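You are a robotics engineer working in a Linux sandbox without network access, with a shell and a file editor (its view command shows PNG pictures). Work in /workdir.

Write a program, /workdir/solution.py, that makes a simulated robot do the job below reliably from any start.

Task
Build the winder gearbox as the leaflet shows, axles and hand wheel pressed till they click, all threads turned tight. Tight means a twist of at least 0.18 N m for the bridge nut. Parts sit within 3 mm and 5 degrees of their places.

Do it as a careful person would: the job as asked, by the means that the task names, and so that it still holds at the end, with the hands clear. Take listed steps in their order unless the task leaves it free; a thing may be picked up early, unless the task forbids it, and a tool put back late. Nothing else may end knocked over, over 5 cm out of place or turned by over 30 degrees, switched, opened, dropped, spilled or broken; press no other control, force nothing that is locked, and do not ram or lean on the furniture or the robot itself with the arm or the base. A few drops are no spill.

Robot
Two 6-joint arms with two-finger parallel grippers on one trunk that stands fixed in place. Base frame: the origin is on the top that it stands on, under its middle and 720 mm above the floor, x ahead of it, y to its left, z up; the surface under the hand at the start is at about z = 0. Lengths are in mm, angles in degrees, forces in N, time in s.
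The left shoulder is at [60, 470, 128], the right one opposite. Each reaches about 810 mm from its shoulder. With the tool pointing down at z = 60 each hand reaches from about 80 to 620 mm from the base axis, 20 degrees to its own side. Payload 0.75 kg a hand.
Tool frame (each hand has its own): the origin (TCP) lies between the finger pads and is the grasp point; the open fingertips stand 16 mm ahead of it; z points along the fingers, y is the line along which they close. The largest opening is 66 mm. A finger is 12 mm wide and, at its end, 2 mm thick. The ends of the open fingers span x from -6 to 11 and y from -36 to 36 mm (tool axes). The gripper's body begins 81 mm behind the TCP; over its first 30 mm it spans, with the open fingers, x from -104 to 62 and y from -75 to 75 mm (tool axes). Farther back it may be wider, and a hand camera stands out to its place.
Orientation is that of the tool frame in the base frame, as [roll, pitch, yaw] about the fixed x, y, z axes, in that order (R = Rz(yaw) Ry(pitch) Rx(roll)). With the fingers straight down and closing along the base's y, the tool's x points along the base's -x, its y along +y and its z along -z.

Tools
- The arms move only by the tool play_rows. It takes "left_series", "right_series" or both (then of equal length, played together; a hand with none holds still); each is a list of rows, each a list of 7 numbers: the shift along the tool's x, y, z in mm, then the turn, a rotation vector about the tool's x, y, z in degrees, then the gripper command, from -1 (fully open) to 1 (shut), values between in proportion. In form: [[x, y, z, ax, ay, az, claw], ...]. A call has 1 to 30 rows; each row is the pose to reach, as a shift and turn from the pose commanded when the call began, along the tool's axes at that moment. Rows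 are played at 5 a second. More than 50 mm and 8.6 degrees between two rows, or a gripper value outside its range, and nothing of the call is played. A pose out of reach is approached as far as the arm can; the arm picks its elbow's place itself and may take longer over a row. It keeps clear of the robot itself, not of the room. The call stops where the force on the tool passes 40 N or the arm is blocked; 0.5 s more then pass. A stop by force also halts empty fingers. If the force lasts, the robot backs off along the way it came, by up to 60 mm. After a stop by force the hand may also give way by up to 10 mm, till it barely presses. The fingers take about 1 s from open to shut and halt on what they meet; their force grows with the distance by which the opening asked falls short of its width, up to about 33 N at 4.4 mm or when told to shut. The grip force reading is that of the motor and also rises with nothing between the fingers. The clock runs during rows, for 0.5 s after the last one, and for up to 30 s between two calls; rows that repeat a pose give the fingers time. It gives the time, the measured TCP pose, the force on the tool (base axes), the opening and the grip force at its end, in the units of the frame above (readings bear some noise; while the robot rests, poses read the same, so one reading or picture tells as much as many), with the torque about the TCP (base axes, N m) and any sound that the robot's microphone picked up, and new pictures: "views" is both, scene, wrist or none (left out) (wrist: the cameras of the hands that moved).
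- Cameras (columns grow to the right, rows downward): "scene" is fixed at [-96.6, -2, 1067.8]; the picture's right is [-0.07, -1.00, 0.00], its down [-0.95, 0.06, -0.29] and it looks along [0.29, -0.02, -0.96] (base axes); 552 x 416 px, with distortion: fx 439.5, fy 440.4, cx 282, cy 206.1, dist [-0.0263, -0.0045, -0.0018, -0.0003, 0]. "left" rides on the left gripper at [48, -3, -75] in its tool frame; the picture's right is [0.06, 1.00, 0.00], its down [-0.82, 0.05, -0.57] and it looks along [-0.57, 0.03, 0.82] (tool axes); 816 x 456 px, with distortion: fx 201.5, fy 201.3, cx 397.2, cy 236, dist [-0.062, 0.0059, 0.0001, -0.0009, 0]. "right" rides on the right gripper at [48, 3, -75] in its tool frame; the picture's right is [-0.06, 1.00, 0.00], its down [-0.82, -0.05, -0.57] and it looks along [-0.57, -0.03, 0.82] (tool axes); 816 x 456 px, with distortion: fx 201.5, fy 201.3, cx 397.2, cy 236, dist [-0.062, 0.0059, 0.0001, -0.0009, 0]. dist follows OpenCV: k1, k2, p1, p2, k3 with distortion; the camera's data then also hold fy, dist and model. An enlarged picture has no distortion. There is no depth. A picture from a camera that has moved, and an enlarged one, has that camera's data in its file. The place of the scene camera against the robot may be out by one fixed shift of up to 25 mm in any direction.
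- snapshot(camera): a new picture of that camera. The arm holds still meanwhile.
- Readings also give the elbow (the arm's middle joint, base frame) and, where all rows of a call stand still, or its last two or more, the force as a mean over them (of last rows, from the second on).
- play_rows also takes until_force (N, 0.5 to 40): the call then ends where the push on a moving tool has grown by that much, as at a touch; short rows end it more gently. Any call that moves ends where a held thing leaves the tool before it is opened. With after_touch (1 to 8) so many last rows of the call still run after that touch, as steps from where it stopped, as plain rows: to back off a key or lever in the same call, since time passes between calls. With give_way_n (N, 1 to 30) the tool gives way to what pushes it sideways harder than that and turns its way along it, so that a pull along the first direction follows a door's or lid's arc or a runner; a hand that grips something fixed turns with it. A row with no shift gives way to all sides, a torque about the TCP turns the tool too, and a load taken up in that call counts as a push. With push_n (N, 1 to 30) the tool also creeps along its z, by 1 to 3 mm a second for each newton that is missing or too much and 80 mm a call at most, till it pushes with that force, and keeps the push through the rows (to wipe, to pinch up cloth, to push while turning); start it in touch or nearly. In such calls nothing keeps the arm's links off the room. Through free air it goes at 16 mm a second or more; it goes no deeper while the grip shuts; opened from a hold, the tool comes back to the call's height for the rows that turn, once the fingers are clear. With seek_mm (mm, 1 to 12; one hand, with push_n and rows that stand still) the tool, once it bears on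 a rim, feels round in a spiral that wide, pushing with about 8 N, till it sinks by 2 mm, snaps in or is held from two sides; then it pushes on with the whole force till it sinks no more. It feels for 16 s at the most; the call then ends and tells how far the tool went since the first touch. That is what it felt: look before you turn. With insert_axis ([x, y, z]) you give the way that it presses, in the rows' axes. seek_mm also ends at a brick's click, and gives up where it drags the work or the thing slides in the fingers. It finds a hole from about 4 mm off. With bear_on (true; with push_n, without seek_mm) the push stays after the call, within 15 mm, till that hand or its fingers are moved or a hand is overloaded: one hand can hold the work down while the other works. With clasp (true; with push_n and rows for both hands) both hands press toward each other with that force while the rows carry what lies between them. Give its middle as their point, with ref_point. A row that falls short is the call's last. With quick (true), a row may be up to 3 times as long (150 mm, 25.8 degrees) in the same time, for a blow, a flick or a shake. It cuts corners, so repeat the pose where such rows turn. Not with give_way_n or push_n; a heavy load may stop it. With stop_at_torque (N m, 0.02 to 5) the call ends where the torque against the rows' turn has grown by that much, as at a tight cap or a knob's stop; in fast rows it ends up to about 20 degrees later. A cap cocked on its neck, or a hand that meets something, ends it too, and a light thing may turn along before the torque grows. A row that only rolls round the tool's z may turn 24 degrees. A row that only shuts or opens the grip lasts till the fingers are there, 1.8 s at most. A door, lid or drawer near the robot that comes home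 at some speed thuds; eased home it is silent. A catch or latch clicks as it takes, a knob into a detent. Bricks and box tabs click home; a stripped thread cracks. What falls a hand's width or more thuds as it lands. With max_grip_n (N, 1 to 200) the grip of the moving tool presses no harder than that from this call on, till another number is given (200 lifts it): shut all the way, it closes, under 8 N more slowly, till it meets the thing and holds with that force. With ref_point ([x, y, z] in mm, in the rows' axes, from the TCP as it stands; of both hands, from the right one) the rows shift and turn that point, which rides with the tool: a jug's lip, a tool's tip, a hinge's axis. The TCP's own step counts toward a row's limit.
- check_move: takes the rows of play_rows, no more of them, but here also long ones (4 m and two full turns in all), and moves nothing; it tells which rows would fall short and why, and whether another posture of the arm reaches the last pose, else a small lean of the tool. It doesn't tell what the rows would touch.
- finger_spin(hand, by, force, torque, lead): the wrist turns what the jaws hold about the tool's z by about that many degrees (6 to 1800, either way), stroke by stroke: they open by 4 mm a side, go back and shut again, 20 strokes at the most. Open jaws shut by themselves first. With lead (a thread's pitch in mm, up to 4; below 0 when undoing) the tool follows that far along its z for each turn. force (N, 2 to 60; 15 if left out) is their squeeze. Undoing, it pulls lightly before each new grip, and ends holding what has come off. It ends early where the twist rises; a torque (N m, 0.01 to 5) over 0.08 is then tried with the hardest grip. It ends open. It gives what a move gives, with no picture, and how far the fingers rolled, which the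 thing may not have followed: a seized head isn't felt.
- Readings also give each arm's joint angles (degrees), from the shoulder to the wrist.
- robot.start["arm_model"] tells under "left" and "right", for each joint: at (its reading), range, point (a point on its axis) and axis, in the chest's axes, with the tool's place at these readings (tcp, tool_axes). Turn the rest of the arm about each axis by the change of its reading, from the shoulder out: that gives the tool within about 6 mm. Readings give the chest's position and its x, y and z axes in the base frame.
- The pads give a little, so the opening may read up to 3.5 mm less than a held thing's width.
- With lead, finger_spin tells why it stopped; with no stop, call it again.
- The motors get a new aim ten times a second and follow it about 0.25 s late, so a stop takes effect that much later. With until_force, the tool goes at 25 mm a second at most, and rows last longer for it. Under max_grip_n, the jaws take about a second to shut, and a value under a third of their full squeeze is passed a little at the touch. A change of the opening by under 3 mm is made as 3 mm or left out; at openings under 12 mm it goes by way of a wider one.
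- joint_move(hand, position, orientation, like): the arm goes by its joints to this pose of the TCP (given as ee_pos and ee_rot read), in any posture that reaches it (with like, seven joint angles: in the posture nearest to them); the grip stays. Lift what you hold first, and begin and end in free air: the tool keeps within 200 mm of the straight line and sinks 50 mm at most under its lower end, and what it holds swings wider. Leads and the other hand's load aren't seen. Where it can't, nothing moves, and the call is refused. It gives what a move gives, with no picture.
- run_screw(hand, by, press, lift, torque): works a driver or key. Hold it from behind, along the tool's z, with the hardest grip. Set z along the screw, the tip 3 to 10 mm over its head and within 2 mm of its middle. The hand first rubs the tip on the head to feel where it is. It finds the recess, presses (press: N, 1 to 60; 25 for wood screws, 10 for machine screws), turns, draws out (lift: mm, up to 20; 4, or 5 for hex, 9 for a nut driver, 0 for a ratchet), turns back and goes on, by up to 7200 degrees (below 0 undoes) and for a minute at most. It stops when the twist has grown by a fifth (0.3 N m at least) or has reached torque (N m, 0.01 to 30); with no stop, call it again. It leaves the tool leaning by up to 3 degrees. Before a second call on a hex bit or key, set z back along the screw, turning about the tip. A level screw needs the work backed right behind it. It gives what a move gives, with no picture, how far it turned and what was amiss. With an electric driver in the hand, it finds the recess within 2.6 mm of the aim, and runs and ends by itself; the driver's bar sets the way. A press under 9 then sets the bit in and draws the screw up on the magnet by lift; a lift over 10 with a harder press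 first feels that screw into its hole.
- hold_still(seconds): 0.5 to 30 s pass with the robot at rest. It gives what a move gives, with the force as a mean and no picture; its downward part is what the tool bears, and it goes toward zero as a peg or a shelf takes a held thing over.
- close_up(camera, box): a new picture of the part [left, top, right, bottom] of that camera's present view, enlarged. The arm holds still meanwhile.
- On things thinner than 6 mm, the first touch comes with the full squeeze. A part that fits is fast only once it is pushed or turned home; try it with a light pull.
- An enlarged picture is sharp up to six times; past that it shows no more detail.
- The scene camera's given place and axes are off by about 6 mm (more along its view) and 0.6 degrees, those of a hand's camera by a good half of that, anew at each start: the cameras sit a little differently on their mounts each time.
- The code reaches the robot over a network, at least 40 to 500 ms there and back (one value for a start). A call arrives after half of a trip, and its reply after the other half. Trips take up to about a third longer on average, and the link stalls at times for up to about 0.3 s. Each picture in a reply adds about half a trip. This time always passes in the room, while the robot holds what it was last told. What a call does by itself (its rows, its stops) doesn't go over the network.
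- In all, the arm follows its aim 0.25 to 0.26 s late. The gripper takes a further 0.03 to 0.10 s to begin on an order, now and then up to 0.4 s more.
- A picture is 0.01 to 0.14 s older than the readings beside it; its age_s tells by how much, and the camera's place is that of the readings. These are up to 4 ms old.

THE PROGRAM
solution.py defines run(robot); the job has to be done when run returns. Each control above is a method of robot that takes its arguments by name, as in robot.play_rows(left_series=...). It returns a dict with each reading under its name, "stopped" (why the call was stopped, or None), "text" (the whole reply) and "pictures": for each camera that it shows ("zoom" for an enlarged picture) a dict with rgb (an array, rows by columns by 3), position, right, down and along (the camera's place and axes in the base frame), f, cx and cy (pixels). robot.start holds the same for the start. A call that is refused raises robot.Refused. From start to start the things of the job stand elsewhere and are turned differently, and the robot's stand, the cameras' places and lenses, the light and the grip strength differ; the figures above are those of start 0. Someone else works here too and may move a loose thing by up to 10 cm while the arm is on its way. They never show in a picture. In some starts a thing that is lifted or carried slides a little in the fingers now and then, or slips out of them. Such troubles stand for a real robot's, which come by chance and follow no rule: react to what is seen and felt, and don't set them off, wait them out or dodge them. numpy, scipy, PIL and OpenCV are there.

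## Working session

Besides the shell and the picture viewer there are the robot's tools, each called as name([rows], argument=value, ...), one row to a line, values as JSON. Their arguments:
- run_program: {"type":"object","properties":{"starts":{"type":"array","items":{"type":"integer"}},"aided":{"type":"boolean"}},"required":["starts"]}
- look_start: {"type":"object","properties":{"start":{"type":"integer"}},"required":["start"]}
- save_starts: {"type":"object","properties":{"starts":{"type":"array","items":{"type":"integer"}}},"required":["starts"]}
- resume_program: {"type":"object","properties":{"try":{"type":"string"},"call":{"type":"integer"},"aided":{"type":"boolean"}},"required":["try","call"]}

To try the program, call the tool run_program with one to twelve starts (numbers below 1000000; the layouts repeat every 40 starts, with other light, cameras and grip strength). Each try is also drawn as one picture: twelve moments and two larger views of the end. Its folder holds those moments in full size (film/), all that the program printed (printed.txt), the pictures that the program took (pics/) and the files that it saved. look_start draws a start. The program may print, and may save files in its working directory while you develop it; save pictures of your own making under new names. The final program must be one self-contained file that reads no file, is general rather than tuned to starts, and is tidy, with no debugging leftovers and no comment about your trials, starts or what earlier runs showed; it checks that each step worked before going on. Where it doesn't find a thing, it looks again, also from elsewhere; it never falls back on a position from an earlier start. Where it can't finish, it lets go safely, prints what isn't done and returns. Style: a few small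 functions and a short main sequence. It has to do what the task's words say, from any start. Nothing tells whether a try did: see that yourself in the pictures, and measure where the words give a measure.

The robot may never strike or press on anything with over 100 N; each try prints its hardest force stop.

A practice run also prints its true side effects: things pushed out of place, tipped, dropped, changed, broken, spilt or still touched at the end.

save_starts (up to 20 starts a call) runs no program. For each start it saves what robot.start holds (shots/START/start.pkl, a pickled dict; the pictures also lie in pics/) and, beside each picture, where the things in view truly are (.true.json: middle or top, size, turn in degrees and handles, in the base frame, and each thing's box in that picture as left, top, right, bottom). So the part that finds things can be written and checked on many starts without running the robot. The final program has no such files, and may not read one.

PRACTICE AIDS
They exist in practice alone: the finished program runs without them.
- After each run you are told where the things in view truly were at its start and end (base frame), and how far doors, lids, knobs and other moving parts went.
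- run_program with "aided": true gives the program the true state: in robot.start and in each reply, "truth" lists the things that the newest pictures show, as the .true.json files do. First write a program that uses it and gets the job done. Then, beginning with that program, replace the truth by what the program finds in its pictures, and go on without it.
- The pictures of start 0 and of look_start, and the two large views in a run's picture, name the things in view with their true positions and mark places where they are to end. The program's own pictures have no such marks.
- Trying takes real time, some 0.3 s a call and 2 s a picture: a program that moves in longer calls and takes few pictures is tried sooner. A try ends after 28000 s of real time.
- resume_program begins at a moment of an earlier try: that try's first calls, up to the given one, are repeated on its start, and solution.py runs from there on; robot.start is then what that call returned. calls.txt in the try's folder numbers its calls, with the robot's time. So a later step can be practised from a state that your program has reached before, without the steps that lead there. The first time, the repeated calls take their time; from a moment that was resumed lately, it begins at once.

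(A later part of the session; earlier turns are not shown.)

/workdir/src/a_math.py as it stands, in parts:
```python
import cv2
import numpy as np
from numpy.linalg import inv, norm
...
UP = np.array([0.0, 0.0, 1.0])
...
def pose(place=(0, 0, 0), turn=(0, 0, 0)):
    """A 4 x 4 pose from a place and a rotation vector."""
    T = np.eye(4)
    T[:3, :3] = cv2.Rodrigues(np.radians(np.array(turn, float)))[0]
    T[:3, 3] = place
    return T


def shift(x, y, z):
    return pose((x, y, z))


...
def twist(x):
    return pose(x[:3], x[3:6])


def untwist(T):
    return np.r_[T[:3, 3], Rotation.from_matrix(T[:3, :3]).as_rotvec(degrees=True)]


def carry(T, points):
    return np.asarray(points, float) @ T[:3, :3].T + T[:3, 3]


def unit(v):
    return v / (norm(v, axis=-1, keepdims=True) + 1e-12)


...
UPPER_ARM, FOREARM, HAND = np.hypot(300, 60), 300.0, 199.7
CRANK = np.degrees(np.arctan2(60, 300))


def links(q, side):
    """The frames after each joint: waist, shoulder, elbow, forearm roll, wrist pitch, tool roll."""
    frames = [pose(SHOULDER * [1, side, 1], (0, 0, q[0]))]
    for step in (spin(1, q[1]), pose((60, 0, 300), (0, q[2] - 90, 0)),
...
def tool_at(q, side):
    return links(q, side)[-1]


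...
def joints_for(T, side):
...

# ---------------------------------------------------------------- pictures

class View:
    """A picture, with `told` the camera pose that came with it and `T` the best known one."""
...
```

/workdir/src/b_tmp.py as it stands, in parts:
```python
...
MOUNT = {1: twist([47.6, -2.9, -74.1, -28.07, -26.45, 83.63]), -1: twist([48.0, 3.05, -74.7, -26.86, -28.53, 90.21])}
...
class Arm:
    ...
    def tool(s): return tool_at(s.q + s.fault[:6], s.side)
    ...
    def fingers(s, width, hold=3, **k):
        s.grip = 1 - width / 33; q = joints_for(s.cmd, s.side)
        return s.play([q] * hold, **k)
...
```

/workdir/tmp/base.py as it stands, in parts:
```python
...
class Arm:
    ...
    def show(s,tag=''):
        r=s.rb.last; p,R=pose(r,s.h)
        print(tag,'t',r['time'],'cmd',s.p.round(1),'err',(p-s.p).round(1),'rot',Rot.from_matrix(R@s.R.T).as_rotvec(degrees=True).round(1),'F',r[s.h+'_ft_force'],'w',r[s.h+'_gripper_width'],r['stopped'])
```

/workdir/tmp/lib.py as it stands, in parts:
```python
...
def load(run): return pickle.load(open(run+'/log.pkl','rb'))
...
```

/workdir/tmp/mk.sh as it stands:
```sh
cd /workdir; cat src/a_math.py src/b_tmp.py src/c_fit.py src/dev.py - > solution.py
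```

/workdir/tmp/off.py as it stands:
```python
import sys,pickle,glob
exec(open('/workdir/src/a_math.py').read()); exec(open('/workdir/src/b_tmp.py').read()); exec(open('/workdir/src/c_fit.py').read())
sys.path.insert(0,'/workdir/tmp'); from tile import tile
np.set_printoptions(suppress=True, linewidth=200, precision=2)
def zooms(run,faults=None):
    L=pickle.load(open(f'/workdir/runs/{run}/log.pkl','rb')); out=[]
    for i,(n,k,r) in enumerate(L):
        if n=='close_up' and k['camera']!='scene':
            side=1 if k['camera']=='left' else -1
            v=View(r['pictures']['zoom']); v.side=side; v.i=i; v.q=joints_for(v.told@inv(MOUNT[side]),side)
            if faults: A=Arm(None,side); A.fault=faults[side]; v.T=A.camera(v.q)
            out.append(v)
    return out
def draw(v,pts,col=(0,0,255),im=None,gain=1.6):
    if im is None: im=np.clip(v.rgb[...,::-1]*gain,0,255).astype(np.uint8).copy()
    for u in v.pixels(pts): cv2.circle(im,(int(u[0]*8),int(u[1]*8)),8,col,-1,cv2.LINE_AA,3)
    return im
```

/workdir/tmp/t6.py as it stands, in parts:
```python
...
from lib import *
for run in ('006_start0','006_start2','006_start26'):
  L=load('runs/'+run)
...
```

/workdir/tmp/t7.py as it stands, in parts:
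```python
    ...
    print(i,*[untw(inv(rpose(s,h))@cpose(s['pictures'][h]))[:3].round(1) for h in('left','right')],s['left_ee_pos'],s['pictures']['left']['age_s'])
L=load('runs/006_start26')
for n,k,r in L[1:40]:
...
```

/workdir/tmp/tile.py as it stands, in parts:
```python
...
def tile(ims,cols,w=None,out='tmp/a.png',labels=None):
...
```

View /workdir/tmp/a.png

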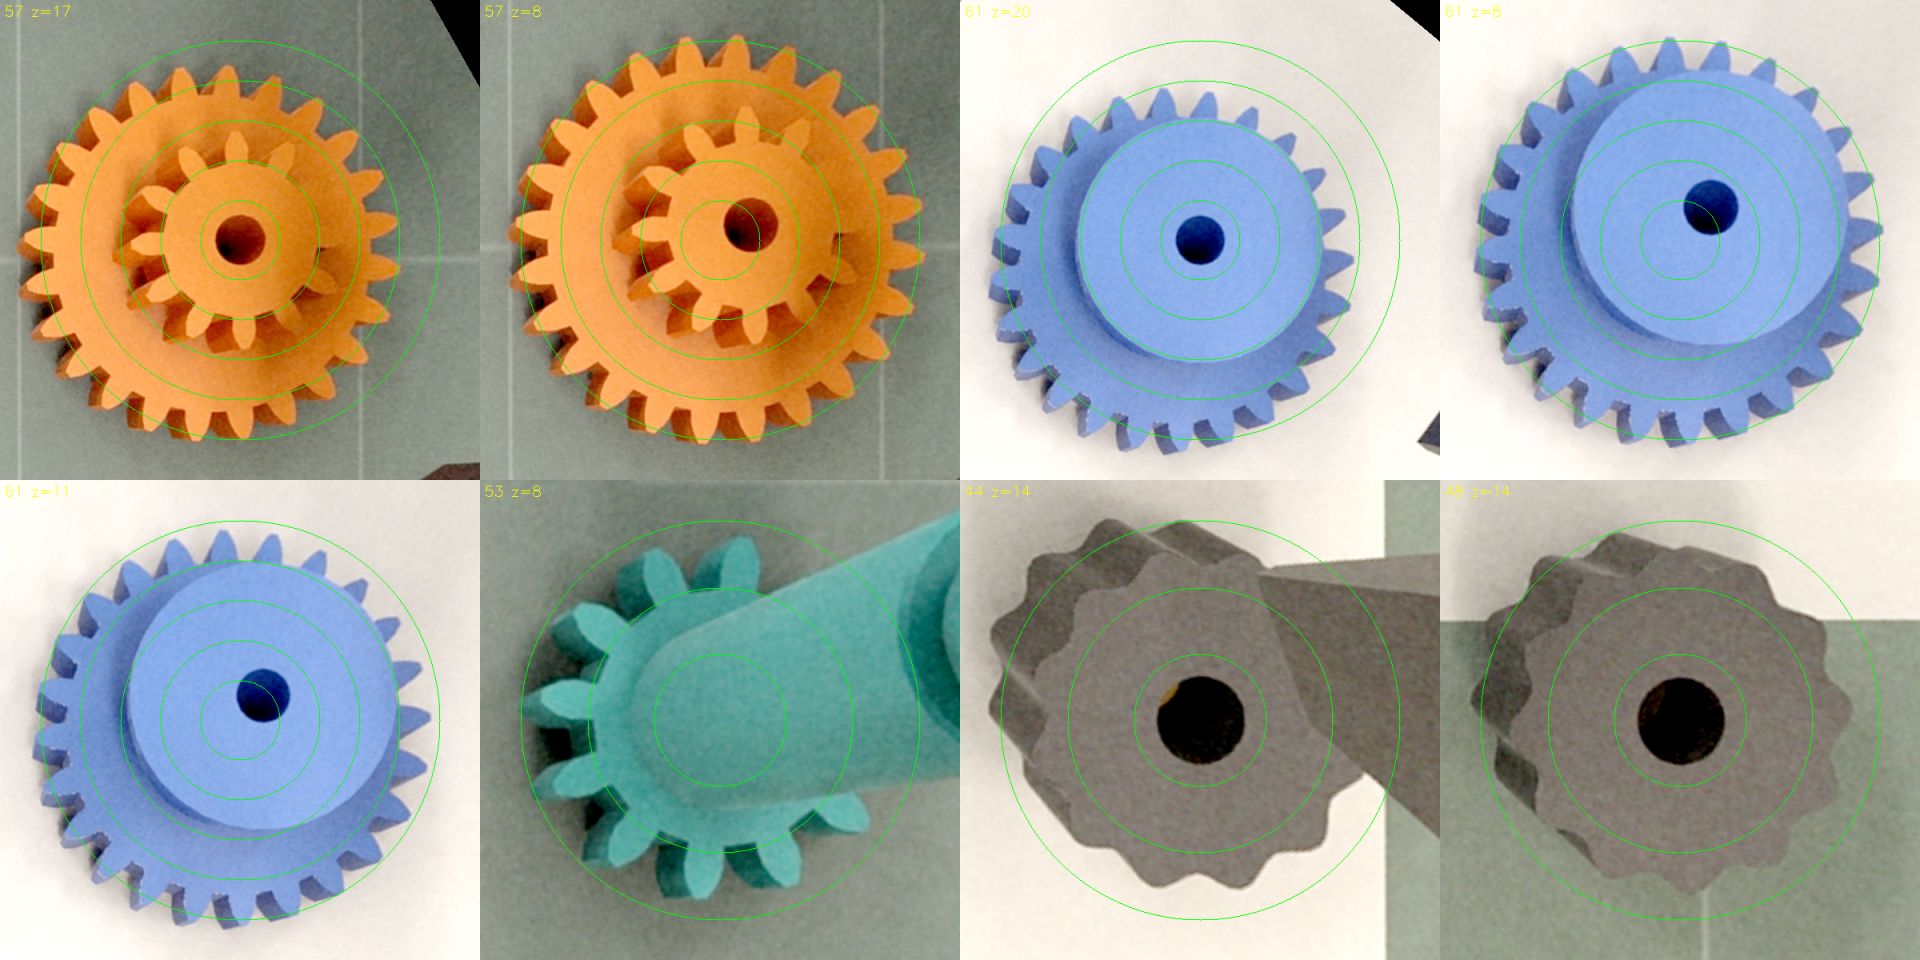

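```bash
cd /workdir; cat > tmp/t11.py <<'EOF'
exec(open('/workdir/tmp/off.py').read())
def ee(r,n): return pose(r[n+'_ee_pos'],Rotation.from_euler('xyz',r[n+'_ee_rot'],degrees=True).as_rotvec(degrees=True))
for n,s in (('left',1),('right',-1)):
    D=[];F=[]
    for k in range(40):
        r=pickle.load(open(f'shots/{k}/start.pkl','rb')); p=r['pictures'][n]; D.append(untwist(inv(ee(r,n))@View(p).told)); F.append([p['f'],p['cx'],p['cy'],*p['dist'][:2],*p['rgb'].shape[:2]])
    D=np.array(D); print(n,D.mean(0),D.std(0)); print(np.mean(F,0),np.std(F,0))
# picture pose against ee reading
for run in ('008_start1','008_start3'):
    L=pickle.load(open(f'runs/{run}/log.pkl','rb'))
    for i,(n,k,r) in enumerate(L):
        if n=='close_up':
            nm=k['camera']; s=1 if nm=='left' else -1; v=View(r['pictures']['zoom']); e=ee(L[i+1][2],nm)
            print(run,nm,untwist(inv(e)@v.told@inv(MOUNT[s])),joints_for(e,s),np.array(L[i+1][2][nm+'_joint angles'])[[0,1,3,4,5,6]], [kk for kk in r if kk!='pictures'] if i<8 else '')
EOF
python3 tmp/t11.py
```

```text
left [ 47.55  -2.89 -74.12 -28.07 -26.45  83.63] [0.93 0.8  0.18 0.06 0.07 0.07]
[201.5  397.2  236.    -0.06   0.01 456.   816.  ] [0. 0. 0. 0. 0. 0. 0.]
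right [ 48.04   3.04 -74.67 -26.86 -28.53  90.21] [0.46 0.43 0.16 0.06 0.06 0.06]
[201.5  397.2  236.    -0.06   0.01 456.   816.  ] [0. 0. 0. 0. 0. 0. 0.]
008_start1 left [ 1.71 -0.61  0.32 -0.   -0.03 -0.02] [-57.54  35.15  35.12  -0.05 109.28 -57.65] [ 57.6  35.3  35.    0.  109.3  57.7] ['stopped', 'text', '1.69 times; it has an f, cx and cy of its own', 'truth']
008_start1 left [ 1.35 -0.83 -0.    0.07 -0.02  0.02] [-75.96  34.32  36.97  -0.05 108.52 -75.67] [ 75.9  34.4  36.8   0.1 108.5  75.6] 
008_start1 left [ 1.52 -1.13 -0.09  0.07 -0.04  0.06] [-65.36 -17.84 107.07  -0.03  90.46 -65.36] [ 65.4 -17.7 106.9   0.1  90.5  65.3] 
008_start1 left [ 1.89 -0.88  0.39  0.01  0.05  0.03] [-35.53  -6.16  95.23   0.09  90.63 -35.63] [35.5 -6.1 95.1 -0.1 90.7 35.6] 
008_start1 left [ 1.66 -0.63  0.07  0.09 -0.04  0.01] [ 10.3  -16.37 105.43  -0.12  90.25  10.2 ] [-10.4 -16.3 105.3   0.2  90.3 -10.3] 
008_start1 left [ 1.34 -0.64 -0.33  0.02  0.02  0.04] [ 44.73 -34.   118.83  -0.14  94.46  44.72] [-44.7 -33.9 118.7   0.1  94.6 -44.7] 
008_start1 right [-0.62 -0.61  0.13  0.12  0.01  0.04] [ 57.72  35.49  34.94   0.08 109.26  57.45] [ 57.7  35.7  34.5   0.1 109.5  57.4] 
008_start1 right [-0.54 -0.52  0.15  0.02 -0.02 -0.03] [ 76.13  34.82  37.76  -0.13 107.9   75.99] [ 76.1  34.8  37.8  -0.1 107.8  75.9] 
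008_start1 right [-0.7  -0.38 -0.51  0.01 -0.05  0.01] [ 65.4  -18.   107.24   0.03  90.44  65.4 ] [ 65.4 -17.9 107.1   0.1  90.5  65.4] 
008_start1 right [-0.59 -0.56  0.62  0.05 -0.02  0.05] [35.61 -6.25 95.05 -0.03 90.97 35.41] [35.6 -6.2 95.   0.  90.9 35.4] 
008_start1 right [-1.03 -0.63 -0.21  0.07 -0.09 -0.02] [-10.23 -16.21 105.41  -0.03  90.39 -10.13] [-10.3 -16.1 105.3   0.   90.4 -10.2] 
008_start1 right [-0.93 -0.43 -0.14  0.09 -0.03  0.04] [-45.17 -33.79 118.74   0.22  94.41 -45.35] [-45.1 -33.7 118.6   0.2  94.5 -45.3] 
008_start3 left [ 1.67  0.35  0.09 -0.07  0.08  0.01] [-57.84  35.49  34.68  -0.02 109.61 -57.64] [ 57.8  35.7  34.4   0.1 109.7  57.6] ['stopped', 'text', '1.69 times; it has an f, cx and cy of its own', 'truth']
008_start3 left [ 1.7   0.74  0.35 -0.08  0.08  0.01] [-76.31  35.21  36.98   0.1  108.2  -76.08] [ 76.3  35.3  37.   -0.1 108.2  76. ] 
008_start3 left [ 1.73  0.47  0.19 -0.05  0.07 -0.04] [-65.77 -17.9  107.07   0.1   90.57 -65.56] [ 65.7 -17.8 107.   -0.1  90.6  65.5] 
008_start3 left [ 1.76  0.64  0.53 -0.07  0.11 -0.02] [-35.57  -6.27  95.43   0.01  90.49 -35.67] [35.5 -6.2 95.3  0.  90.5 35.6] 
008_start3 left [ 1.45  0.35 -0.03 -0.07  0.04 -0.03] [ 10.2  -16.07 105.32  -0.05  90.45  10.5 ] [-10.2 -16.  105.2   0.1  90.5 -10.5] 
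008_start3 left [ 1.6   0.71  0.1  -0.08  0.06 -0.05] [ 44.72 -33.81 118.66  -0.07  94.37  44.81] [-44.7 -33.7 118.6   0.   94.4 -44.8] 
008_start3 right [ 0.18 -0.69  0.05 -0.06  0.09 -0.  ] [ 57.83  34.93  35.56  -0.13 108.96  57.49] [ 57.8  35.   35.4  -0.1 109.   57.5] 
008_start3 right [ 0.02 -0.34  0.22 -0.11  0.03 -0.  ] [ 76.26  35.14  36.47  -0.08 108.68  75.93] [ 76.3  35.2  36.4  -0.1 108.6  75.9] 
008_start3 right [ 0.25 -0.2   0.03 -0.08  0.09 -0.01] [ 65.57 -18.27 107.37   0.03  90.36  65.47] [ 65.6 -18.1 107.2   0.1  90.4  65.5] 
008_start3 right [-0.01 -0.23  0.11 -0.09  0.09 -0.04] [35.28 -6.26 95.63  0.11 90.44 35.28] [35.3 -6.1 95.5  0.2 90.5 35.2] 
008_start3 right [-0.42 -0.75  0.34 -0.07  0.08 -0.03] [-10.19 -16.16 105.38   0.07  90.38 -10.29] [-10.2 -16.  105.3   0.1  90.4 -10.4] 
008_start3 right [ 0.07 -0.72  0.03 -0.04  0.1  -0.01] [-44.22 -33.83 118.63  -0.15  94.35 -44.33] [-44.2 -33.7 118.5  -0.2  94.4 -44.3] 
```

```bash
cd /workdir; cat > tmp/t12.py <<'EOF'
exec(open('/workdir/tmp/off.py').read())
def ee(r,n): return pose(r[n+'_ee_pos'],Rotation.from_euler('xyz',r[n+'_ee_rot'],degrees=True).as_rotvec(degrees=True))
for run in ('010_start0','011_start0','009_start21'):
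    L=pickle.load(open(f'runs/{run}/log.pkl','rb')); last=None
    for i,(n,k,r) in enumerate(L):
        if n=='close_up':
            nm=k['camera']; s=1 if nm=='left' else -1; v=View(r['pictures']['zoom']); e=ee(last[2],nm); rows=last[1].get(nm+'_series',[0])
            print(run,nm,untwist(inv(e)@v.told@inv(MOUNT[s])),sum(x==rows[-1] for x in rows)-1,r['pictures']['zoom'].get('age_s'))
        else: last=L[i]
print(L[-1][2]['text'])
EOF
python3 tmp/t12.py
```

```text
010_start0 left [ 0.46 -0.82 -0.1  -0.03 -0.07 -0.12] 4 0.039
010_start0 left [ 1.15 -0.14 -0.02  0.08 -0.04 -0.09] 4 0.037
010_start0 left [-0.25 -0.2  -0.09 -0.03 -0.   -0.17] 2 0.044
010_start0 left [ 0.55 -0.81 -0.24 -0.1  -0.01 -0.12] 4 0.029
010_start0 left [ 0.74  0.88 -0.12  0.11  0.08 -0.18] 1 0.046
010_start0 right [ 0.24 -0.48  0.03  0.07 -0.   -0.14] 3 0.018
010_start0 right [ 0.32  0.14  0.35  0.01  0.06 -0.17] 4 0.029
010_start0 right [-0.19 -0.35  0.17 -0.   -0.07 -0.14] 2 0.023
010_start0 right [-0.01 -0.37 -0.19  0.    0.07 -0.13] 3 0.025
010_start0 right [-0.77  0.12 -0.18 -0.07 -0.1  -0.09] 1 0.019
011_start0 left [ 1.74 -0.01  0.2   0.04 -0.05 -0.16] 3 0.038
011_start0 left [ 0.48 -0.69  0.23  0.02 -0.06 -0.09] 3 0.038
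011_start0 left [ 0.61 -0.66  0.34  0.02 -0.04 -0.08] 3 0.019
011_start0 left [ 0.73 -0.68 -0.17 -0.01 -0.05 -0.17] 2 0.028
009_start21 left [-0.67 -0.58  0.05  0.01  0.01  0.02] 4 0.053
009_start21 left [ 0.92 -1.26  0.26  0.05  0.05  0.05] 4 0.029
009_start21 left [-0.72  0.48 -0.02  0.   -0.08  0.07] 2 0.038
009_start21 left [-0.23 -0.86  0.33  0.05 -0.05 -0.03] 3 0.041
009_start21 left [ 1.73  0.02 -0.02 -0.06  0.03  0.05] 2 0.053
009_start21 right [-0.46 -0.34  0.35 -0.02  0.08  0.07] 3 0.045
009_start21 right [ 0.4  -0.39  0.36 -0.08 -0.03  0.08] 4 0.021
009_start21 right [-0.81 -0.14  0.22  0.04  0.08  0.05] 1 0.033
009_start21 right [-0.21 -0.77  0.26 -0.02  0.01  0.08] 4 0.023
009_start21 right [-0.28  0.3  -0.06  0.06  0.03  0.07] 1 0.039
009_start21 left [ 0.18 -1.33  0.41  0.09  0.08  0.02] 3 0.024
009_start21 left [-0.24 -1.1   0.21  0.05  0.03  0.07] 3 0.05
009_start21 left [ 0.21 -1.21  0.15  0.09  0.02  0.  ] 3 0.048
009_start21 left [-0.27 -0.84 -0.27  0.1  -0.03  0.05] 3 0.053
009_start21 left [ 0.51 -1.01  0.09  0.07  0.08  0.07] 3 0.045
009_start21 right [-0.51 -0.56  0.04 -0.01  0.13  0.04] 3 0.037
009_start21 right [-0.5  -0.46  0.08 -0.    0.06  0.03] 3 0.047
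009_start21 right [-0.08 -0.42  0.   -0.1   0.08 -0.01] 3 0.05
009_start21 right [-0.37 -0.48  0.24  0.01  0.07 -0.  ] 3 0.045
009_start21 right [-0.18 -0.64  0.29 -0.05  0.03  0.1 ] 0 0.052
009_start21 left [-0.74 -0.74  0.15  0.11  0.02  0.07] 3 0.033
009_start21 left [-0.47 -1.06 -0.09  0.06 -0.    0.07] 3 0.03
time: 193.2
left_ee_pos: [250.7, -61.6, 140.0]
left_ee_rot: [-177.8, -0.3, 109.1]
left_ft_force: [2.7, -7.9, 2.8]
left_mean force: [-0.87, 3.1, 0.17]
left_moment: [0.12, -0.02, 0.04]
left_gripper_width: 66.0
left_finger_force: 0.1
left_joint angles: [69.5, 54.1, 0.0, 19.7, 2.3, 106.6, -0.8]
left_elbow: [156.9, 210.0, 255.9]
right_ee_pos: [294.2, -405.0, 252.9]
right_ee_rot: [-178.3, -1.0, -178.7]
right_ft_force: [1.9, -0.1, -0.9]
right_mean force: [1.82, -0.61, -0.74]
right_moment: [0.03, -0.04, 0.09]
right_gripper_width: 66.0
right_finger_force: 0.1
right_joint angles: [16.6, -20.9, 0.0, 106.5, -1.4, 95.8, 15.1]
right_elbow: [11.1, -485.1, 430.0]
left joints allow a turn about the tool's z of: [170.0, -170.0]
chest position: [0.1, 0.1, 127.9]
chest axes: [[1.0, 0.0, 0.0], [0.0, 1.0, 0.0], [0.0, 0.0, 1.0]]
```

```bash
cd /workdir; mkdir -p old; cp src/* old/; python3 - <<'EOF'
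s=open('src/a_math.py').read()
s=s[:s.index('# ---------------------------------------------------------------- pictures')].rstrip()+'\n'
s=s.replace("import cv2\n","from collections import namedtuple\n\nimport cv2\n")
s+='''

def yielding(q, side, force, point):
    """How far the aims must lead the joints to push with this force at this point."""
    torques = [np.cross(point - frame[:3, 3], force) @ frame[:3, axis] / 1000
               for frame, axis in zip(links(q, side), (2, 1, 1, 0, 1, 2))]
    return np.array(torques) / STIFFNESS
'''
s=s.replace('''CRANK = np.degrees(np.arctan2(60, 300))
''','''CRANK = np.degrees(np.arctan2(60, 300))
STIFFNESS = np.array([0.75, 2.3, 2.0, 0.18, 0.65, 0.18])  # N m per degree
FRICTION = np.array([0.35, 0.6, 0.5, 0.25, 0.2, 0.35])  # degrees that a joint trails its aim
MOUNT = {1: twist([47.6, -2.9, -74.1, -28.07, -26.45, 83.63]),
         -1: twist([48.0, 3.05, -74.7, -26.86, -28.53, 90.21])}
''')
open('src/a_math.py','w').write(s)
EOF
rm src/b_tmp.py src/c_fit.py
cat > src/b_shapes.py <<'EOF'


# ---------------------------------------------------------------- shapes

Tier = namedtuple("Tier", "foot top radius bevel teeth", defaults=(0, None))


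def strokes(corners, spacing=1.0):
    """Points along a chain of corners, each with its direction, as rows of six."""
    corners = np.asarray(corners, float)
    rows = []
    for a, b in zip(corners, corners[1:]):
        count = max(1, round(norm(b - a) / spacing))
        rows += [np.r_[a + (b - a) * (i + 0.5) / count, unit(b - a)] for i in range(count)]
    return np.array(rows)


def circle(radius, z, x=0.0):
    a = np.linspace(0, 2 * np.pi, int(20 + 3 * radius), endpoint=False)
    return np.c_[x + radius * np.cos(a), radius * np.sin(a), z + 0 * a, -np.sin(a), np.cos(a), 0 * a]


def toothed(count, flank, z):
    """The rim of a toothed face; `flank` runs from a tooth's middle to the gap, as (pitches, radius)."""
    tooth = [(-s, r) for s, r in flank[:0:-1]] + list(flank)
    rims = [[(r * np.cos(2 * np.pi * (i + s) / count), r * np.sin(2 * np.pi * (i + s) / count), z)
             for s, r in tooth] for i in range(count)]
    return np.vstack([strokes(rim, 2) for rim in rims])


class Turned:
    """A round part standing on its foot: tiers about a bore with a bevelled mouth."""

    def __init__(self, *tiers, bore=0.0, mouth=0.0):
        self.tiers, self.bore = tiers, bore + mouth
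        self.height, self.radius = tiers[-1].top, max(tier.radius for tier in tiers)
        rims = [circle(self.bore, self.height)] if bore else []
        rims += [circle(bore, self.height - mouth)] if mouth else []
        for foot, top, radius, bevel, teeth in tiers:
            if teeth:
                rims.append(toothed(*teeth, top))
            else:
                rims += [circle(radius, foot), circle(radius - bevel, top)]
                rims += [circle(radius, top - bevel)] if bevel else []
        self.rims = np.vstack(rims)

    def edges(self, eye):
        found = [self.rims]
        for tier in self.tiers:
            for side in (1, -1) if not tier.teeth else ():
                a = np.arctan2(eye[1], eye[0]) + side * np.arccos(min(1, tier.radius / norm(eye[:2])))
                x, y = tier.radius * np.cos(a), tier.radius * np.sin(a)
                found.append(strokes([(x, y, tier.foot), (x, y, tier.top - tier.bevel)], 1.5))
        return np.vstack(found)

    def gap(self, p):
        r, z = np.hypot(p[..., 0], p[..., 1]), p[..., 2]
        outside = [np.maximum(r - tier.radius, np.maximum(tier.foot - z, z - tier.top)) for tier in self.tiers]
        return np.maximum(np.min(outside, axis=0), self.bore - r if self.bore else -r - 9)


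class Plate:
    """A slab with rounded corners and circles, as (x, radius), on its top."""

    def __init__(self, length, width, height, corner, circles=()):
        self.half = np.array([length, width, height]) / 2
        self.height, self.radius = height, norm(self.half[:2])
        x, y = self.half[:2]
        sides = [strokes(ends, 3) for z in (0, height) for s in (1, -1)
                 for ends in ([(corner - x, s * y, z), (x - corner, s * y, z)],
                              [(s * x, corner - y, z), (s * x, y - corner, z)])]
        self.rims = np.vstack(sides + [circle(radius, height, at) for at, radius in circles])

    def edges(self, eye):
        return self.rims

    def gap(self, p):
        return (abs(p - UP * self.half) - self.half).max(-1)


class Fingers:
    """Both fingers in the tool frame, at some opening."""

    def __init__(self, width):
        self.width = width

    def edges(self, eye):
        return np.vstack([strokes((chain + [0, self.width / 2, 0]) * [1, s, 1])
                          for s in (1, -1) for chain in FINGER_EDGES])

    def gap(self, p):
        x, y, back = p[..., 0], abs(p[..., 1]) - self.width / 2, TIP[2] - p[..., 2]
        return np.max([-back, back - 100, 0.105 * back - y, y - np.interp(back, (0, 56, 96), (2, 26, 30)),
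                       np.interp(back, (0, 70), (TIP[0] - 5, -29)) - x,
                       x - np.interp(back, (0, 54, 70), (TIP[0] + 5, 20, 30))], axis=0)


TIP = np.array([4.5, 0.0, 16.0])
FINGER_EDGES = np.array([[(9.5, 2, 16), (15, 14, -12)], [(9.5, 0, 16), (-0.5, 0, 16)], [(-0.5, 0, 16), (-8, 2, -3)]])

PITCH, STUD_X, BED_TOP = 36.35, 115.0, 14.0
WHEEL_TEETH = 24, [(0, 25.7), (0.075, 25.7), (0.225, 24), (0.3, 21.5), (0.5, 21.5)]
PINION_TEETH = 12, [(0, 13.7), (0.06, 13.7), (0.225, 12), (0.26, 9.5), (0.5, 9.5)]
LOBES = 12, [(0, 13), (0.3, 11.9), (0.5, 11.7)]


def tube(height):
    return Turned(Tier(0, height, 6.5, 0.4), bore=3.15, mouth=0.6)


SHAPES = {
    "bed": Plate(260, 76, BED_TOP, 8, [(i * PITCH, 3.03) for i in range(-2, 3)]
                 + [(i * PITCH, radius) for i in (-2, 2) for radius in (14, 17)]),
    "stud": Turned(Tier(0, 64, 3, 1.2)),
    "axle": Turned(Tier(0, 64, 3, 1.2)),
    "short spacer": tube(9), "medium spacer": tube(18), "long spacer": tube(27), "pillar": tube(48),
    "input gear": Turned(Tier(0, 8, 13.7, 0, PINION_TEETH), Tier(8, 59, 7, 0.4), Tier(59, 67, 5, 0.4),
                         bore=3.15, mouth=0.5),
    "double gear": Turned(Tier(0, 8, 25.7, 0, WHEEL_TEETH), Tier(8, 17, 13.7, 0, PINION_TEETH), bore=3.15),
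    "output gear": Turned(Tier(0, 8, 25.7, 0, WHEEL_TEETH), Tier(8, 20, 15.3), bore=3.15),
    "nut": Turned(Tier(0, 14, 13, 0, LOBES), bore=3.25),
    "hand wheel": Turned(Tier(4, 14, 22, 1.5)),
}


class Thing:
    """A shape at a pose; with a `base`, the pose is reckoned from that thing and rides with it."""

    def __init__(self, name, at, base=None, shape=None):
        self.name, self.at, self.base, self.shape = name, at, base, shape or SHAPES[name]

    @property
    def T(self):
        return self.at if self.base is None else self.base.T @ self.at

    def gap(self, points):
        """Roughly how far these points lie outside of it."""
        return self.shape.gap(carry(inv(self.T), points))
EOF
cat > src/c_vision.py <<'EOF'


# ---------------------------------------------------------------- pictures


class View:
    """A picture taken from the pose T, with the fingers that stand in it."""

    def __init__(self, picture, T, fingers):
        self.rgb = picture["rgb"].astype(np.float32) + 8
        self.f = np.array([picture["f"], picture.get("fy", picture["f"])])
        self.centre = np.array([picture["cx"], picture["cy"]])
        self.T, self.fingers = T, fingers

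    def pixels(self, points, camera=None):
        p = carry(inv(self.T if camera is None else camera), points)
        return np.clip(p[..., :2] / np.maximum(p[..., 2:], 1e-3), -9, 9) * self.f + self.centre

    def ground(self, uv, z):
        """Where the rays of these pixels are at the height z."""
        xy = (np.asarray(uv, float) - self.centre) / self.f
        ray = np.concatenate([xy, np.ones_like(xy[..., :1])], -1) @ self.T[:3, :3].T
        return self.T[:3, 3] + ray * (z - self.T[2, 3]) / np.minimum(ray[..., 2:], -1e-3)

    def sample(self, uv, image=None):
        """Colours at an array of pixels, NaN outside the picture."""
        uv = uv.astype(np.float32)
        return cv2.remap(self.rgb if image is None else image, uv[..., 0], uv[..., 1], cv2.INTER_LINEAR,
                         borderMode=cv2.BORDER_CONSTANT, borderValue=(np.nan,) * 4)

    def hides(self, points, screens):
        """Which points lie outside the picture, or behind the fingers or one of `screens`."""
        rays = points[:, None] + unit(self.T[:3, 3] - points)[:, None] * SIGHT_STEPS[:, None]
        hidden = (abs(self.pixels(points) / self.rgb.shape[1::-1] - 0.5) > 0.495).any(1)
        for thing in screens:
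            hidden |= (thing.gap(rays) < -0.05).any(1)
        return hidden | (self.fingers.gap(rays) < 0.3).any(1)

    def outline(self, things, screens=()):
        """The edges of these things that should show."""
        found = [moved(thing.T, thing.shape.edges(carry(inv(thing.T), self.T[:3, 3]))) for thing in things]
        edges = np.vstack(found)
        return edges[~self.hides(edges[:, :3], {*things, *screens})]

    def across(self, edges):
        """Each edge point's pixel, the way across the edge there, and the pixels per mm."""
        uv = self.pixels(edges[:, :3])
        along = self.pixels(edges[:, :3] + 0.1 * edges[:, 3:]) - uv
        depth = carry(inv(self.T), edges[:, :3])[:, 2:]
        return uv, unit(along[:, ::-1] * [1, -1]), self.f[0] / np.maximum(depth, 10)


SIGHT_STEPS = np.r_[0.5, 1, 2, 3, np.arange(4, 60, 2), np.arange(60, 260, 5)]


def moved(T, edges):
    return np.c_[carry(T, edges[:, :3]), edges[:, 3:] @ T[:3, :3].T]


def trace(view, edges, reach):
    """Finds each edge within `reach` mm: its pixel, and the way across it, scaled to mm and by trust."""
    uv, normal, scale = view.across(edges)
    offsets = np.arange(-reach - 1, reach + 1, 0.1)
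    line = uv[:, None] + (normal * scale)[:, None] * offsets[:, None]
    aside = (normal[:, ::-1] * [1, -1] * scale)[:, None]
    colours = np.mean([view.sample(line + aside * s) for s in (-0.25, 0, 0.25)], axis=0)
    sigma = max(1.2, 10 / np.median(scale))
    slope = np.nan_to_num(norm(gaussian_filter1d(colours, sigma, axis=1, order=1), axis=2))
    contrast = np.nan_to_num(2.5 * sigma * slope / gaussian_filter1d(colours.mean(2), sigma, axis=1))
    peak = (slope >= np.roll(slope, 1, 1)) & (slope > np.roll(slope, -1, 1)) & (abs(offsets) < reach)
    merit = peak * np.minimum(contrast, 0.3) * np.exp(-(offsets / reach) ** 2)
    rows, best = np.arange(len(uv)), np.clip(merit.argmax(1), 1, len(offsets) - 2)
    a, b, c = (slope[rows, best + i] for i in (-1, 0, 1))
    offset = offsets[best] + 0.1 * np.clip((a - c) / (2 * (a - 2 * b + c) - 1e-9), -1, 1)
    trust = (merit[rows, best] > 0) * np.clip(contrast[rows, best] / 0.15 - 0.3, 0, 1)
    return uv + normal * scale * offset[:, None], normal / scale * trust[:, None]


def fit(view, T, edges, doubt, reaches=(1.5, 1.0, 0.6, 0.4)):
    """Refines the pose T of what has these edges; `doubt` is how far each freedom may be off.

    Returns the pose and the share of the edges that were met."""
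    if len(edges) < 12:
        return T, 0.0
    edges, x = moved(inv(T), edges), np.zeros(6)
    for reach in reaches:
        uv, normal = trace(view, moved(T @ twist(x), edges), reach)

        def misfit(x):
            off = view.pixels(carry(T @ twist(x), edges[:, :3])) - uv
            return np.r_[(off * normal).sum(1), 0.3 * x / doubt]

        x = least_squares(misfit, x, loss=lambda z: lenient(z, len(edges)), f_scale=reach / 3, max_nfev=20).x
    trust = norm(normal * view.across(moved(T @ twist(x), edges))[2], axis=1)
    return T @ twist(x), np.mean(trust * (abs(misfit(x)[:-6]) < 0.25 * trust))


def lenient(z, count):
    """A loss that forgives outliers among the first `count` residuals only."""
    loss = np.array([z, np.ones_like(z), np.zeros_like(z)])
    t = 1 + z[:count]
    loss[:, :count] = np.log(t), 1 / t, -1 / t ** 2
    return loss


def match(view, edges, moves, blur):
    """How well the picture bears out these edges, shifted by each of `moves`: up to 1."""
    if len(edges) < 12:
        return np.zeros(len(moves))
    _, normal, scale = view.across(edges)
    sigma = max(0.8, blur * np.median(scale))
    smooth = cv2.GaussianBlur(np.log(view.rgb), (0, 0), sigma)
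    uv = view.pixels(edges[:, :3] + moves[:, None])
    gx, gy = (np.nan_to_num(view.sample(uv, cv2.Sobel(smooth, -1, i, 1 - i) * sigma * 0.3)) for i in (1, 0))
    across, whole = ((gx * normal[:, :1] + gy * normal[:, 1:]) ** 2).sum(2), (gx ** 2 + gy ** 2).sum(2)
    return ((2 * across - whole) / (whole + 0.08 ** 2)).mean(1)


def grid(reach, step):
    x, y = np.meshgrid(*[np.arange(-reach, reach + step / 2, step)] * 2)
    return np.c_[x.ravel(), y.ravel(), 0 * x.ravel()]
EOF
cat > tmp/off.py <<'EOF'
import sys,pickle,glob,time
for f in ('a_math','b_shapes','c_vision'): exec(open(f'/workdir/src/{f}.py').read())
sys.path.insert(0,'/workdir/tmp'); from tile import tile
np.set_printoptions(suppress=True, linewidth=200, precision=2)
def ee(r,n): return pose(r[n+'_ee_pos'],Rotation.from_euler('xyz',r[n+'_ee_rot'],degrees=True).as_rotvec(degrees=True))
def setfault(v,fault):
    v.tool=tool_at(v.q+fault[:6],v.side); v.T=v.tool@twist(fault[6:])@MOUNT[v.side]; v.fingers=Thing('fingers',v.tool,shape=Fingers(v.width))
def zooms(run,faults=None):
    L=pickle.load(open(f'/workdir/runs/{run}/log.pkl','rb')); out=[]
    for i,(n,k,r) in enumerate(L):
        if n=='close_up' and k['camera']!='scene':
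            nm=k['camera']; side=1 if nm=='left' else -1
            v=View(r['pictures']['zoom'],None,None); v.side=side; v.i=i; v.q=joints_for(ee(last,nm),side); v.width=last[nm+'_gripper_width']; v.truth=r.get('truth')
            setfault(v,faults[side] if faults else np.zeros(12)); out.append(v)
        elif 'left_ee_pos' in r: last=r
    return out
def draw(v,pts,col=(0,0,255),im=None,gamma=.7):
    if im is None: im=(255*((v.rgb[...,::-1]-8)/255)**gamma).astype(np.uint8).copy()
    for u in v.pixels(pts[:,:3]): cv2.circle(im,(int(u[0]*8),int(u[1]*8)),7,col,-1,cv2.LINE_AA,3)
    return im
TRUTH=pickle.load(open('/workdir/tmp/allt.pkl','rb'))
EOF
cat > tmp/t13.py <<'EOF'
exec(open('/workdir/tmp/off.py').read())
def ring(v,p,reach):
    E=moved(pose(p),np.vstack([circle(r,0) for r in (14,17)])); m=grid(reach,1.); s=match(v,E,m,.6); return p+m[s.argmax()],s.max()
def bundle(obs,x0,dims=None):
    def f(x):
        B=pose((x[24],x[25],0),(0,0,x[26])); out=[]
        for v,pts,uv,n in obs:
            k=0 if v.side>0 else 12; C=tool_at(v.q+x[k:k+6],v.side)@twist(x[k+6:k+12])@MOUNT[v.side]
            out.append(((v.pixels(carry(B,pts),C)-uv)*n).sum(1))
        return np.r_[np.concatenate(out),x[:24]/np.tile([1.8]*6+[2.5]*3+[.3]*3,2)*.6]
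    N=sum(len(o[1]) for o in obs); r=least_squares(f,x0,loss=lambda z:lenient(z,N),f_scale=.3,max_nfev=25); return r.x,r.fun[:N]
for run,k in (('010_start0',0),('009_start21',21),('006_start0',0),('006_start2',2),('006_start26',26)):
    Z=zooms(run)[:10] if run[:3]!='006' else zooms(run); t=TRUTH[k][0]; x=np.r_[np.zeros(24),t['centre'][:2],t['yaw']]; obs=[]; t0=time.time(); use=[]
    for v in Z:
        B=pose((x[24],x[25],0),(0,0,x[26])); got=[ring(v,carry(B,(i*PITCH,0,14)),36) for i in (-2,2)]
        if min(g[1] for g in got)>.45:
            use.append(v); W=np.array([g[0] for g in got]); sc=norm(W[0]-v.T[:3,3])/v.f[0]
            obs.append((v,np.repeat([(i*PITCH,0,14) for i in (-2,2)],2,0),np.repeat(v.pixels(W),2,0),np.tile(np.eye(2),(2,1))*sc))
    x,r=bundle(obs,x); print(run,len(Z),len(use),'rings',np.std(r).round(2),x[24:],t['centre'],t['yaw'],round(time.time()-t0))
    for reach in (2.5,1.5,1.,.7):
        bed=Thing('bed',pose((x[24],x[25],0),(0,0,x[26]))); studs=[Thing('stud',shift(s*STUD_X,0,14),bed) for s in (1,-1)]; obs=[]
        for v in use:
            setfault(v,x[:12] if v.side>0 else x[12:24]); E=v.outline([bed],studs); obs.append((v,carry(inv(bed.T),E[:,:3]),*trace(v,E,reach)))
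        x,r=bundle(obs,x)
    print('  ',np.median(abs(r[r!=0])).round(3),x[:12],x[12:24],x[24:],round(time.time()-t0))
    pickle.dump((x,[v.i for v in use]),open(f'tmp/cal_{run}.pkl','wb'))
EOF
python3 tmp/t13.py
```

```text
010_start0 10 9 rings 3.81 [ 212.89   35.98 -101.82] [213.0, 36.0, 39.0] -102.0 2
   0.117 [ 0.31  0.81 -0.68  1.15  3.46 -0.15  2.74 -1.83  2.97  0.11  0.24 -0.  ] [-0.82 -0.37 -0.05  2.95  1.76 -2.27 -3.4   0.55 10.24 -0.35 -0.07 -0.06] [ 208.51   37.38 -101.2 ] 5
009_start21 10 8 rings 2.51 [ 166.77 -171.2  -147.82] [167.0, -171.0, 39.0] -148.0 2
   0.106 [-0.56  0.85 -0.32  2.43 -0.96 -0.48  1.07  0.63 -2.84 -0.08 -0.01 -0.01] [ 0.    0.29 -0.25  1.16 -1.31  1.59 -4.11 -0.6   6.67 -0.    0.17  0.04] [ 170.94 -170.97 -148.06] 4
006_start0 32 9 rings 3.54 [ 213.16   35.77 -101.7 ] [213.0, 36.0, 39.0] -102.0 6
   0.194 [ 1.34  0.13 -0.32  1.23  3.21 -0.16  2.48 -1.16  6.91  0.18  0.26 -0.  ] [ 0.15  1.19 -0.73  1.19  1.01 -2.83  2.87  2.82  0.77  0.04 -0.23 -0.08] [ 217.49   40.49 -100.16] 9
006_start2 32 28 rings 2.84 [293.21   1.84 -88.64] [293.0, 2.0, 39.0] -88.0 7
   0.169 [ 0.53 -0.05  0.58 -1.48 -1.47 -1.46 -0.26 -1.61  1.36  0.43 -0.17 -0.04] [-1.78 -0.61  0.43  4.23  0.41  1.95  0.29 -2.8  -1.17  0.21 -0.3   0.05] [295.08   1.78 -88.14] 18
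006_start26 32 29 rings 0.54 [254.34 -27.33  96.64] [255.0, -25.0, 39.0] 97.0 7
   0.179 [ 0.49  0.12  0.01 -2.29 -0.41  2.81 -1.96  0.47  4.07 -0.09 -0.16  0.08] [ 0.29 -0.19  0.07 -1.77  0.86  1.26  1.39  1.57 -1.27  0.01  0.22  0.03] [253.84 -26.65  96.71] 14
```

```bash
cd /workdir; cat > tmp/t14.py <<'EOF'
exec(open('/workdir/tmp/off.py').read())
x,_=pickle.load(open('tmp/cal_010_start0.pkl','rb')); Z={v.i:v for v in zooms('013_start0',{1:x[:12],-1:x[12:24]})}
vs=[Z[i] for i in (3,6,8,11,13)]
E0=FINGER_EDGES.copy(); 
# corners by hand, in 640 px wide pictures
k=816/640
C={3:[(178,95),(181,135),(485,113),(472,153)],6:[(1506-1280,97),(1508-1280,137),(1716-1280,110),(1707-1280,149)],8:[(273,455-355),(273,494-355),(390,462-355),(385,501-355)]}
def f(p):
    out=[]
    for i,c in C.items():
        v=Z[i]; w=v.width/2; P=np.array([(p[0],p[4]-w,p[1]),(p[2],p[4]-w,p[3]),(p[0],p[4]+w,p[1]),(p[2],p[4]+w,p[3])]); out.append(v.pixels(carry(v.tool,P))-np.array(c)*k)
    return np.ravel(out)
r=least_squares(f,[9,16,0,16,0]); print(r.x,np.std(r.fun))
ims=[]
for v in vs[:4]+[Z[18]]:
    im=draw(v,moved(v.tool,Fingers(v.width).edges(None)),gamma=.5); ims.append(im)
tile(ims,2,816)
EOF
python3 tmp/t14.py
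```

```text
[ 7.95 17.03 -1.71 16.8   0.41] 1.0697343881356616
```

View /workdir/tmp/a.png

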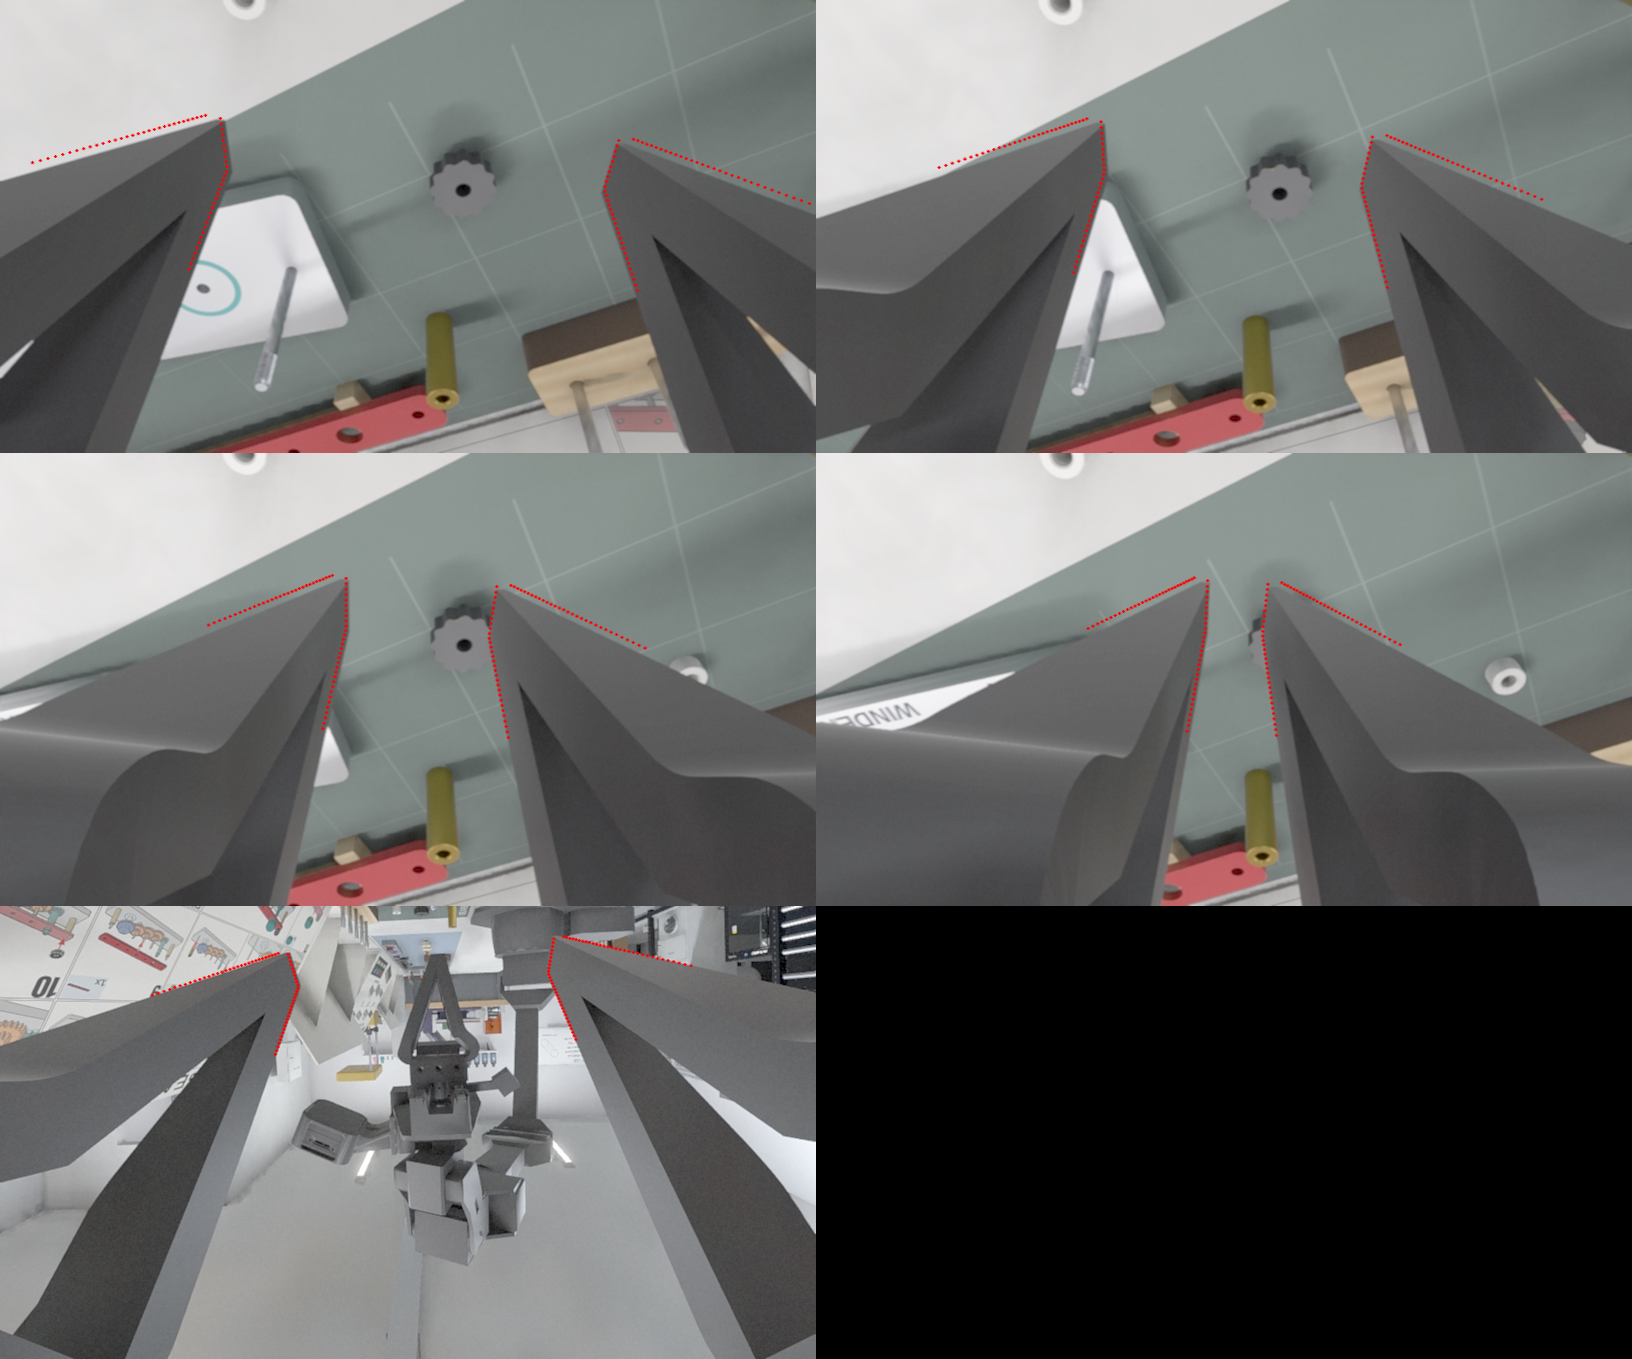

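```bash
cd /workdir; cat > tmp/t15.py <<'EOF'
exec(open('/workdir/tmp/off.py').read())
x,_=pickle.load(open('tmp/cal_010_start0.pkl','rb')); Z={v.i:v for v in zooms('013_start0',{1:x[:12],-1:x[12:24]})}
vs=[Z[i] for i in (3,6,8,11)]
def chains(p):
    xf,xb,z,dy,ox,oy,bx,by,t=p
    return np.array([[(xf,t,z),(xf+ox,t+oy,z-28)],[(xf,0,z),(xb,0,z)],[(xb,0,z),(xb+bx,by,z-20)]])
def edges(p,w):
    out=[]
    for s in (1,-1):
        for (a,b),n in zip(chains(p),(28,10,20)):
            a=(a+[0,w/2,0])*[1,s,1]+[0,p[3],0]; b=(b+[0,w/2,0])*[1,s,1]+[0,p[3],0]; t=(np.arange(n)[:,None]+.5)/n; out.append(np.c_[a+(b-a)*t,np.tile(unit(b-a),(n,1))])
    return np.vstack(out)
p=np.array([7.95,-1.7,16.9,.4,5.5,12,-7.5,2.1,1.5]); p0=p.copy()
for reach in (1.5,1,.6,.4):
    tr=[trace(v,moved(v.tool,edges(p,v.width)),reach) for v in vs]
    r=least_squares(lambda p:np.r_[np.concatenate([((v.pixels(carry(v.tool,edges(p,v.width)[:,:3]))-uv)*n).sum(1) for v,(uv,n) in zip(vs,tr)]),(p-p0)*.05],p,loss='cauchy',f_scale=reach/4); p=r.x
print(p,np.median(abs(r.fun))); p[3]=0
for nm,s in (('left',1),('right',-1)):
    D=[]
    for k in range(40):
        r=pickle.load(open(f'shots/{k}/start.pkl','rb')); pic=dict(r['pictures'][nm]); K=np.array([[pic['f'],0,pic['cx']],[0,pic['fy'],pic['cy']],[0,0,1]]); K2=np.array([[600,0,408],[0,600,228],[0,0,1.]])
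        m=cv2.initUndistortRectifyMap(K,np.array(pic['dist']),None,K2,(816,456),cv2.CV_32FC1); pic.update(rgb=cv2.remap(pic['rgb'],*m,cv2.INTER_CUBIC),f=600,fy=600,cx=408,cy=228)
        v=View(pic,MOUNT[s],None); E=edges(p,r[nm+'_gripper_width']); mv=np.array([(a,b,c) for a in np.arange(-9,9.1,1) for b in np.arange(-7,7.1,1) for c in np.arange(-12,12.1,1.5)])
        sc=match(v,E,mv,.7); T,g=fit(v,pose(mv[sc.argmax()]),moved(pose(mv[sc.argmax()]),E),np.array([5,5,5,.3,.3,.3]),(1.5,1,.7)); D.append([*untwist(T),g,sc.max()])
    D=np.array(D); ok=D[:,6]>.5; print(nm,ok.sum(),D[ok].mean(0),D[ok].std(0)); print(D[:4])
EOF
python3 tmp/t15.py
```

```text
[ 7.71 -2.23 17.48  0.29  5.53 12.34 -6.7   1.84  2.01] 0.03617732619328082
left 40 [-0.14 -0.09 -0.42  0.04  0.02  0.07  0.9   0.87] [2.45 1.91 2.56 0.1  0.11 0.15 0.07 0.07]
[[-2.33  1.96 -3.71 -0.07  0.1   0.25  0.86  0.92]
 [ 0.18  0.21 -1.02  0.14 -0.2  -0.32  0.9   0.84]
 [ 1.1   1.92 -3.03 -0.09  0.14  0.14  0.92  0.89]
 [ 6.39  0.83 -2.49  0.06 -0.07 -0.01  0.96  0.95]]
right 40 [ 0.88 -0.66 -1.1   0.01  0.06 -0.01  0.93  0.91] [2.82 2.03 3.98 0.1  0.09 0.17 0.05 0.04]
[[  4.53  -0.69 -10.28   0.16   0.01  -0.18   0.87   0.84]
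 [  2.28   0.12  -2.27  -0.08   0.07   0.31   0.96   0.92]
 [  1.2    1.7    1.42  -0.17   0.12   0.21   0.91   0.86]
 [  3.76   0.37  -0.33   0.15   0.    -0.27   0.88   0.94]]
```

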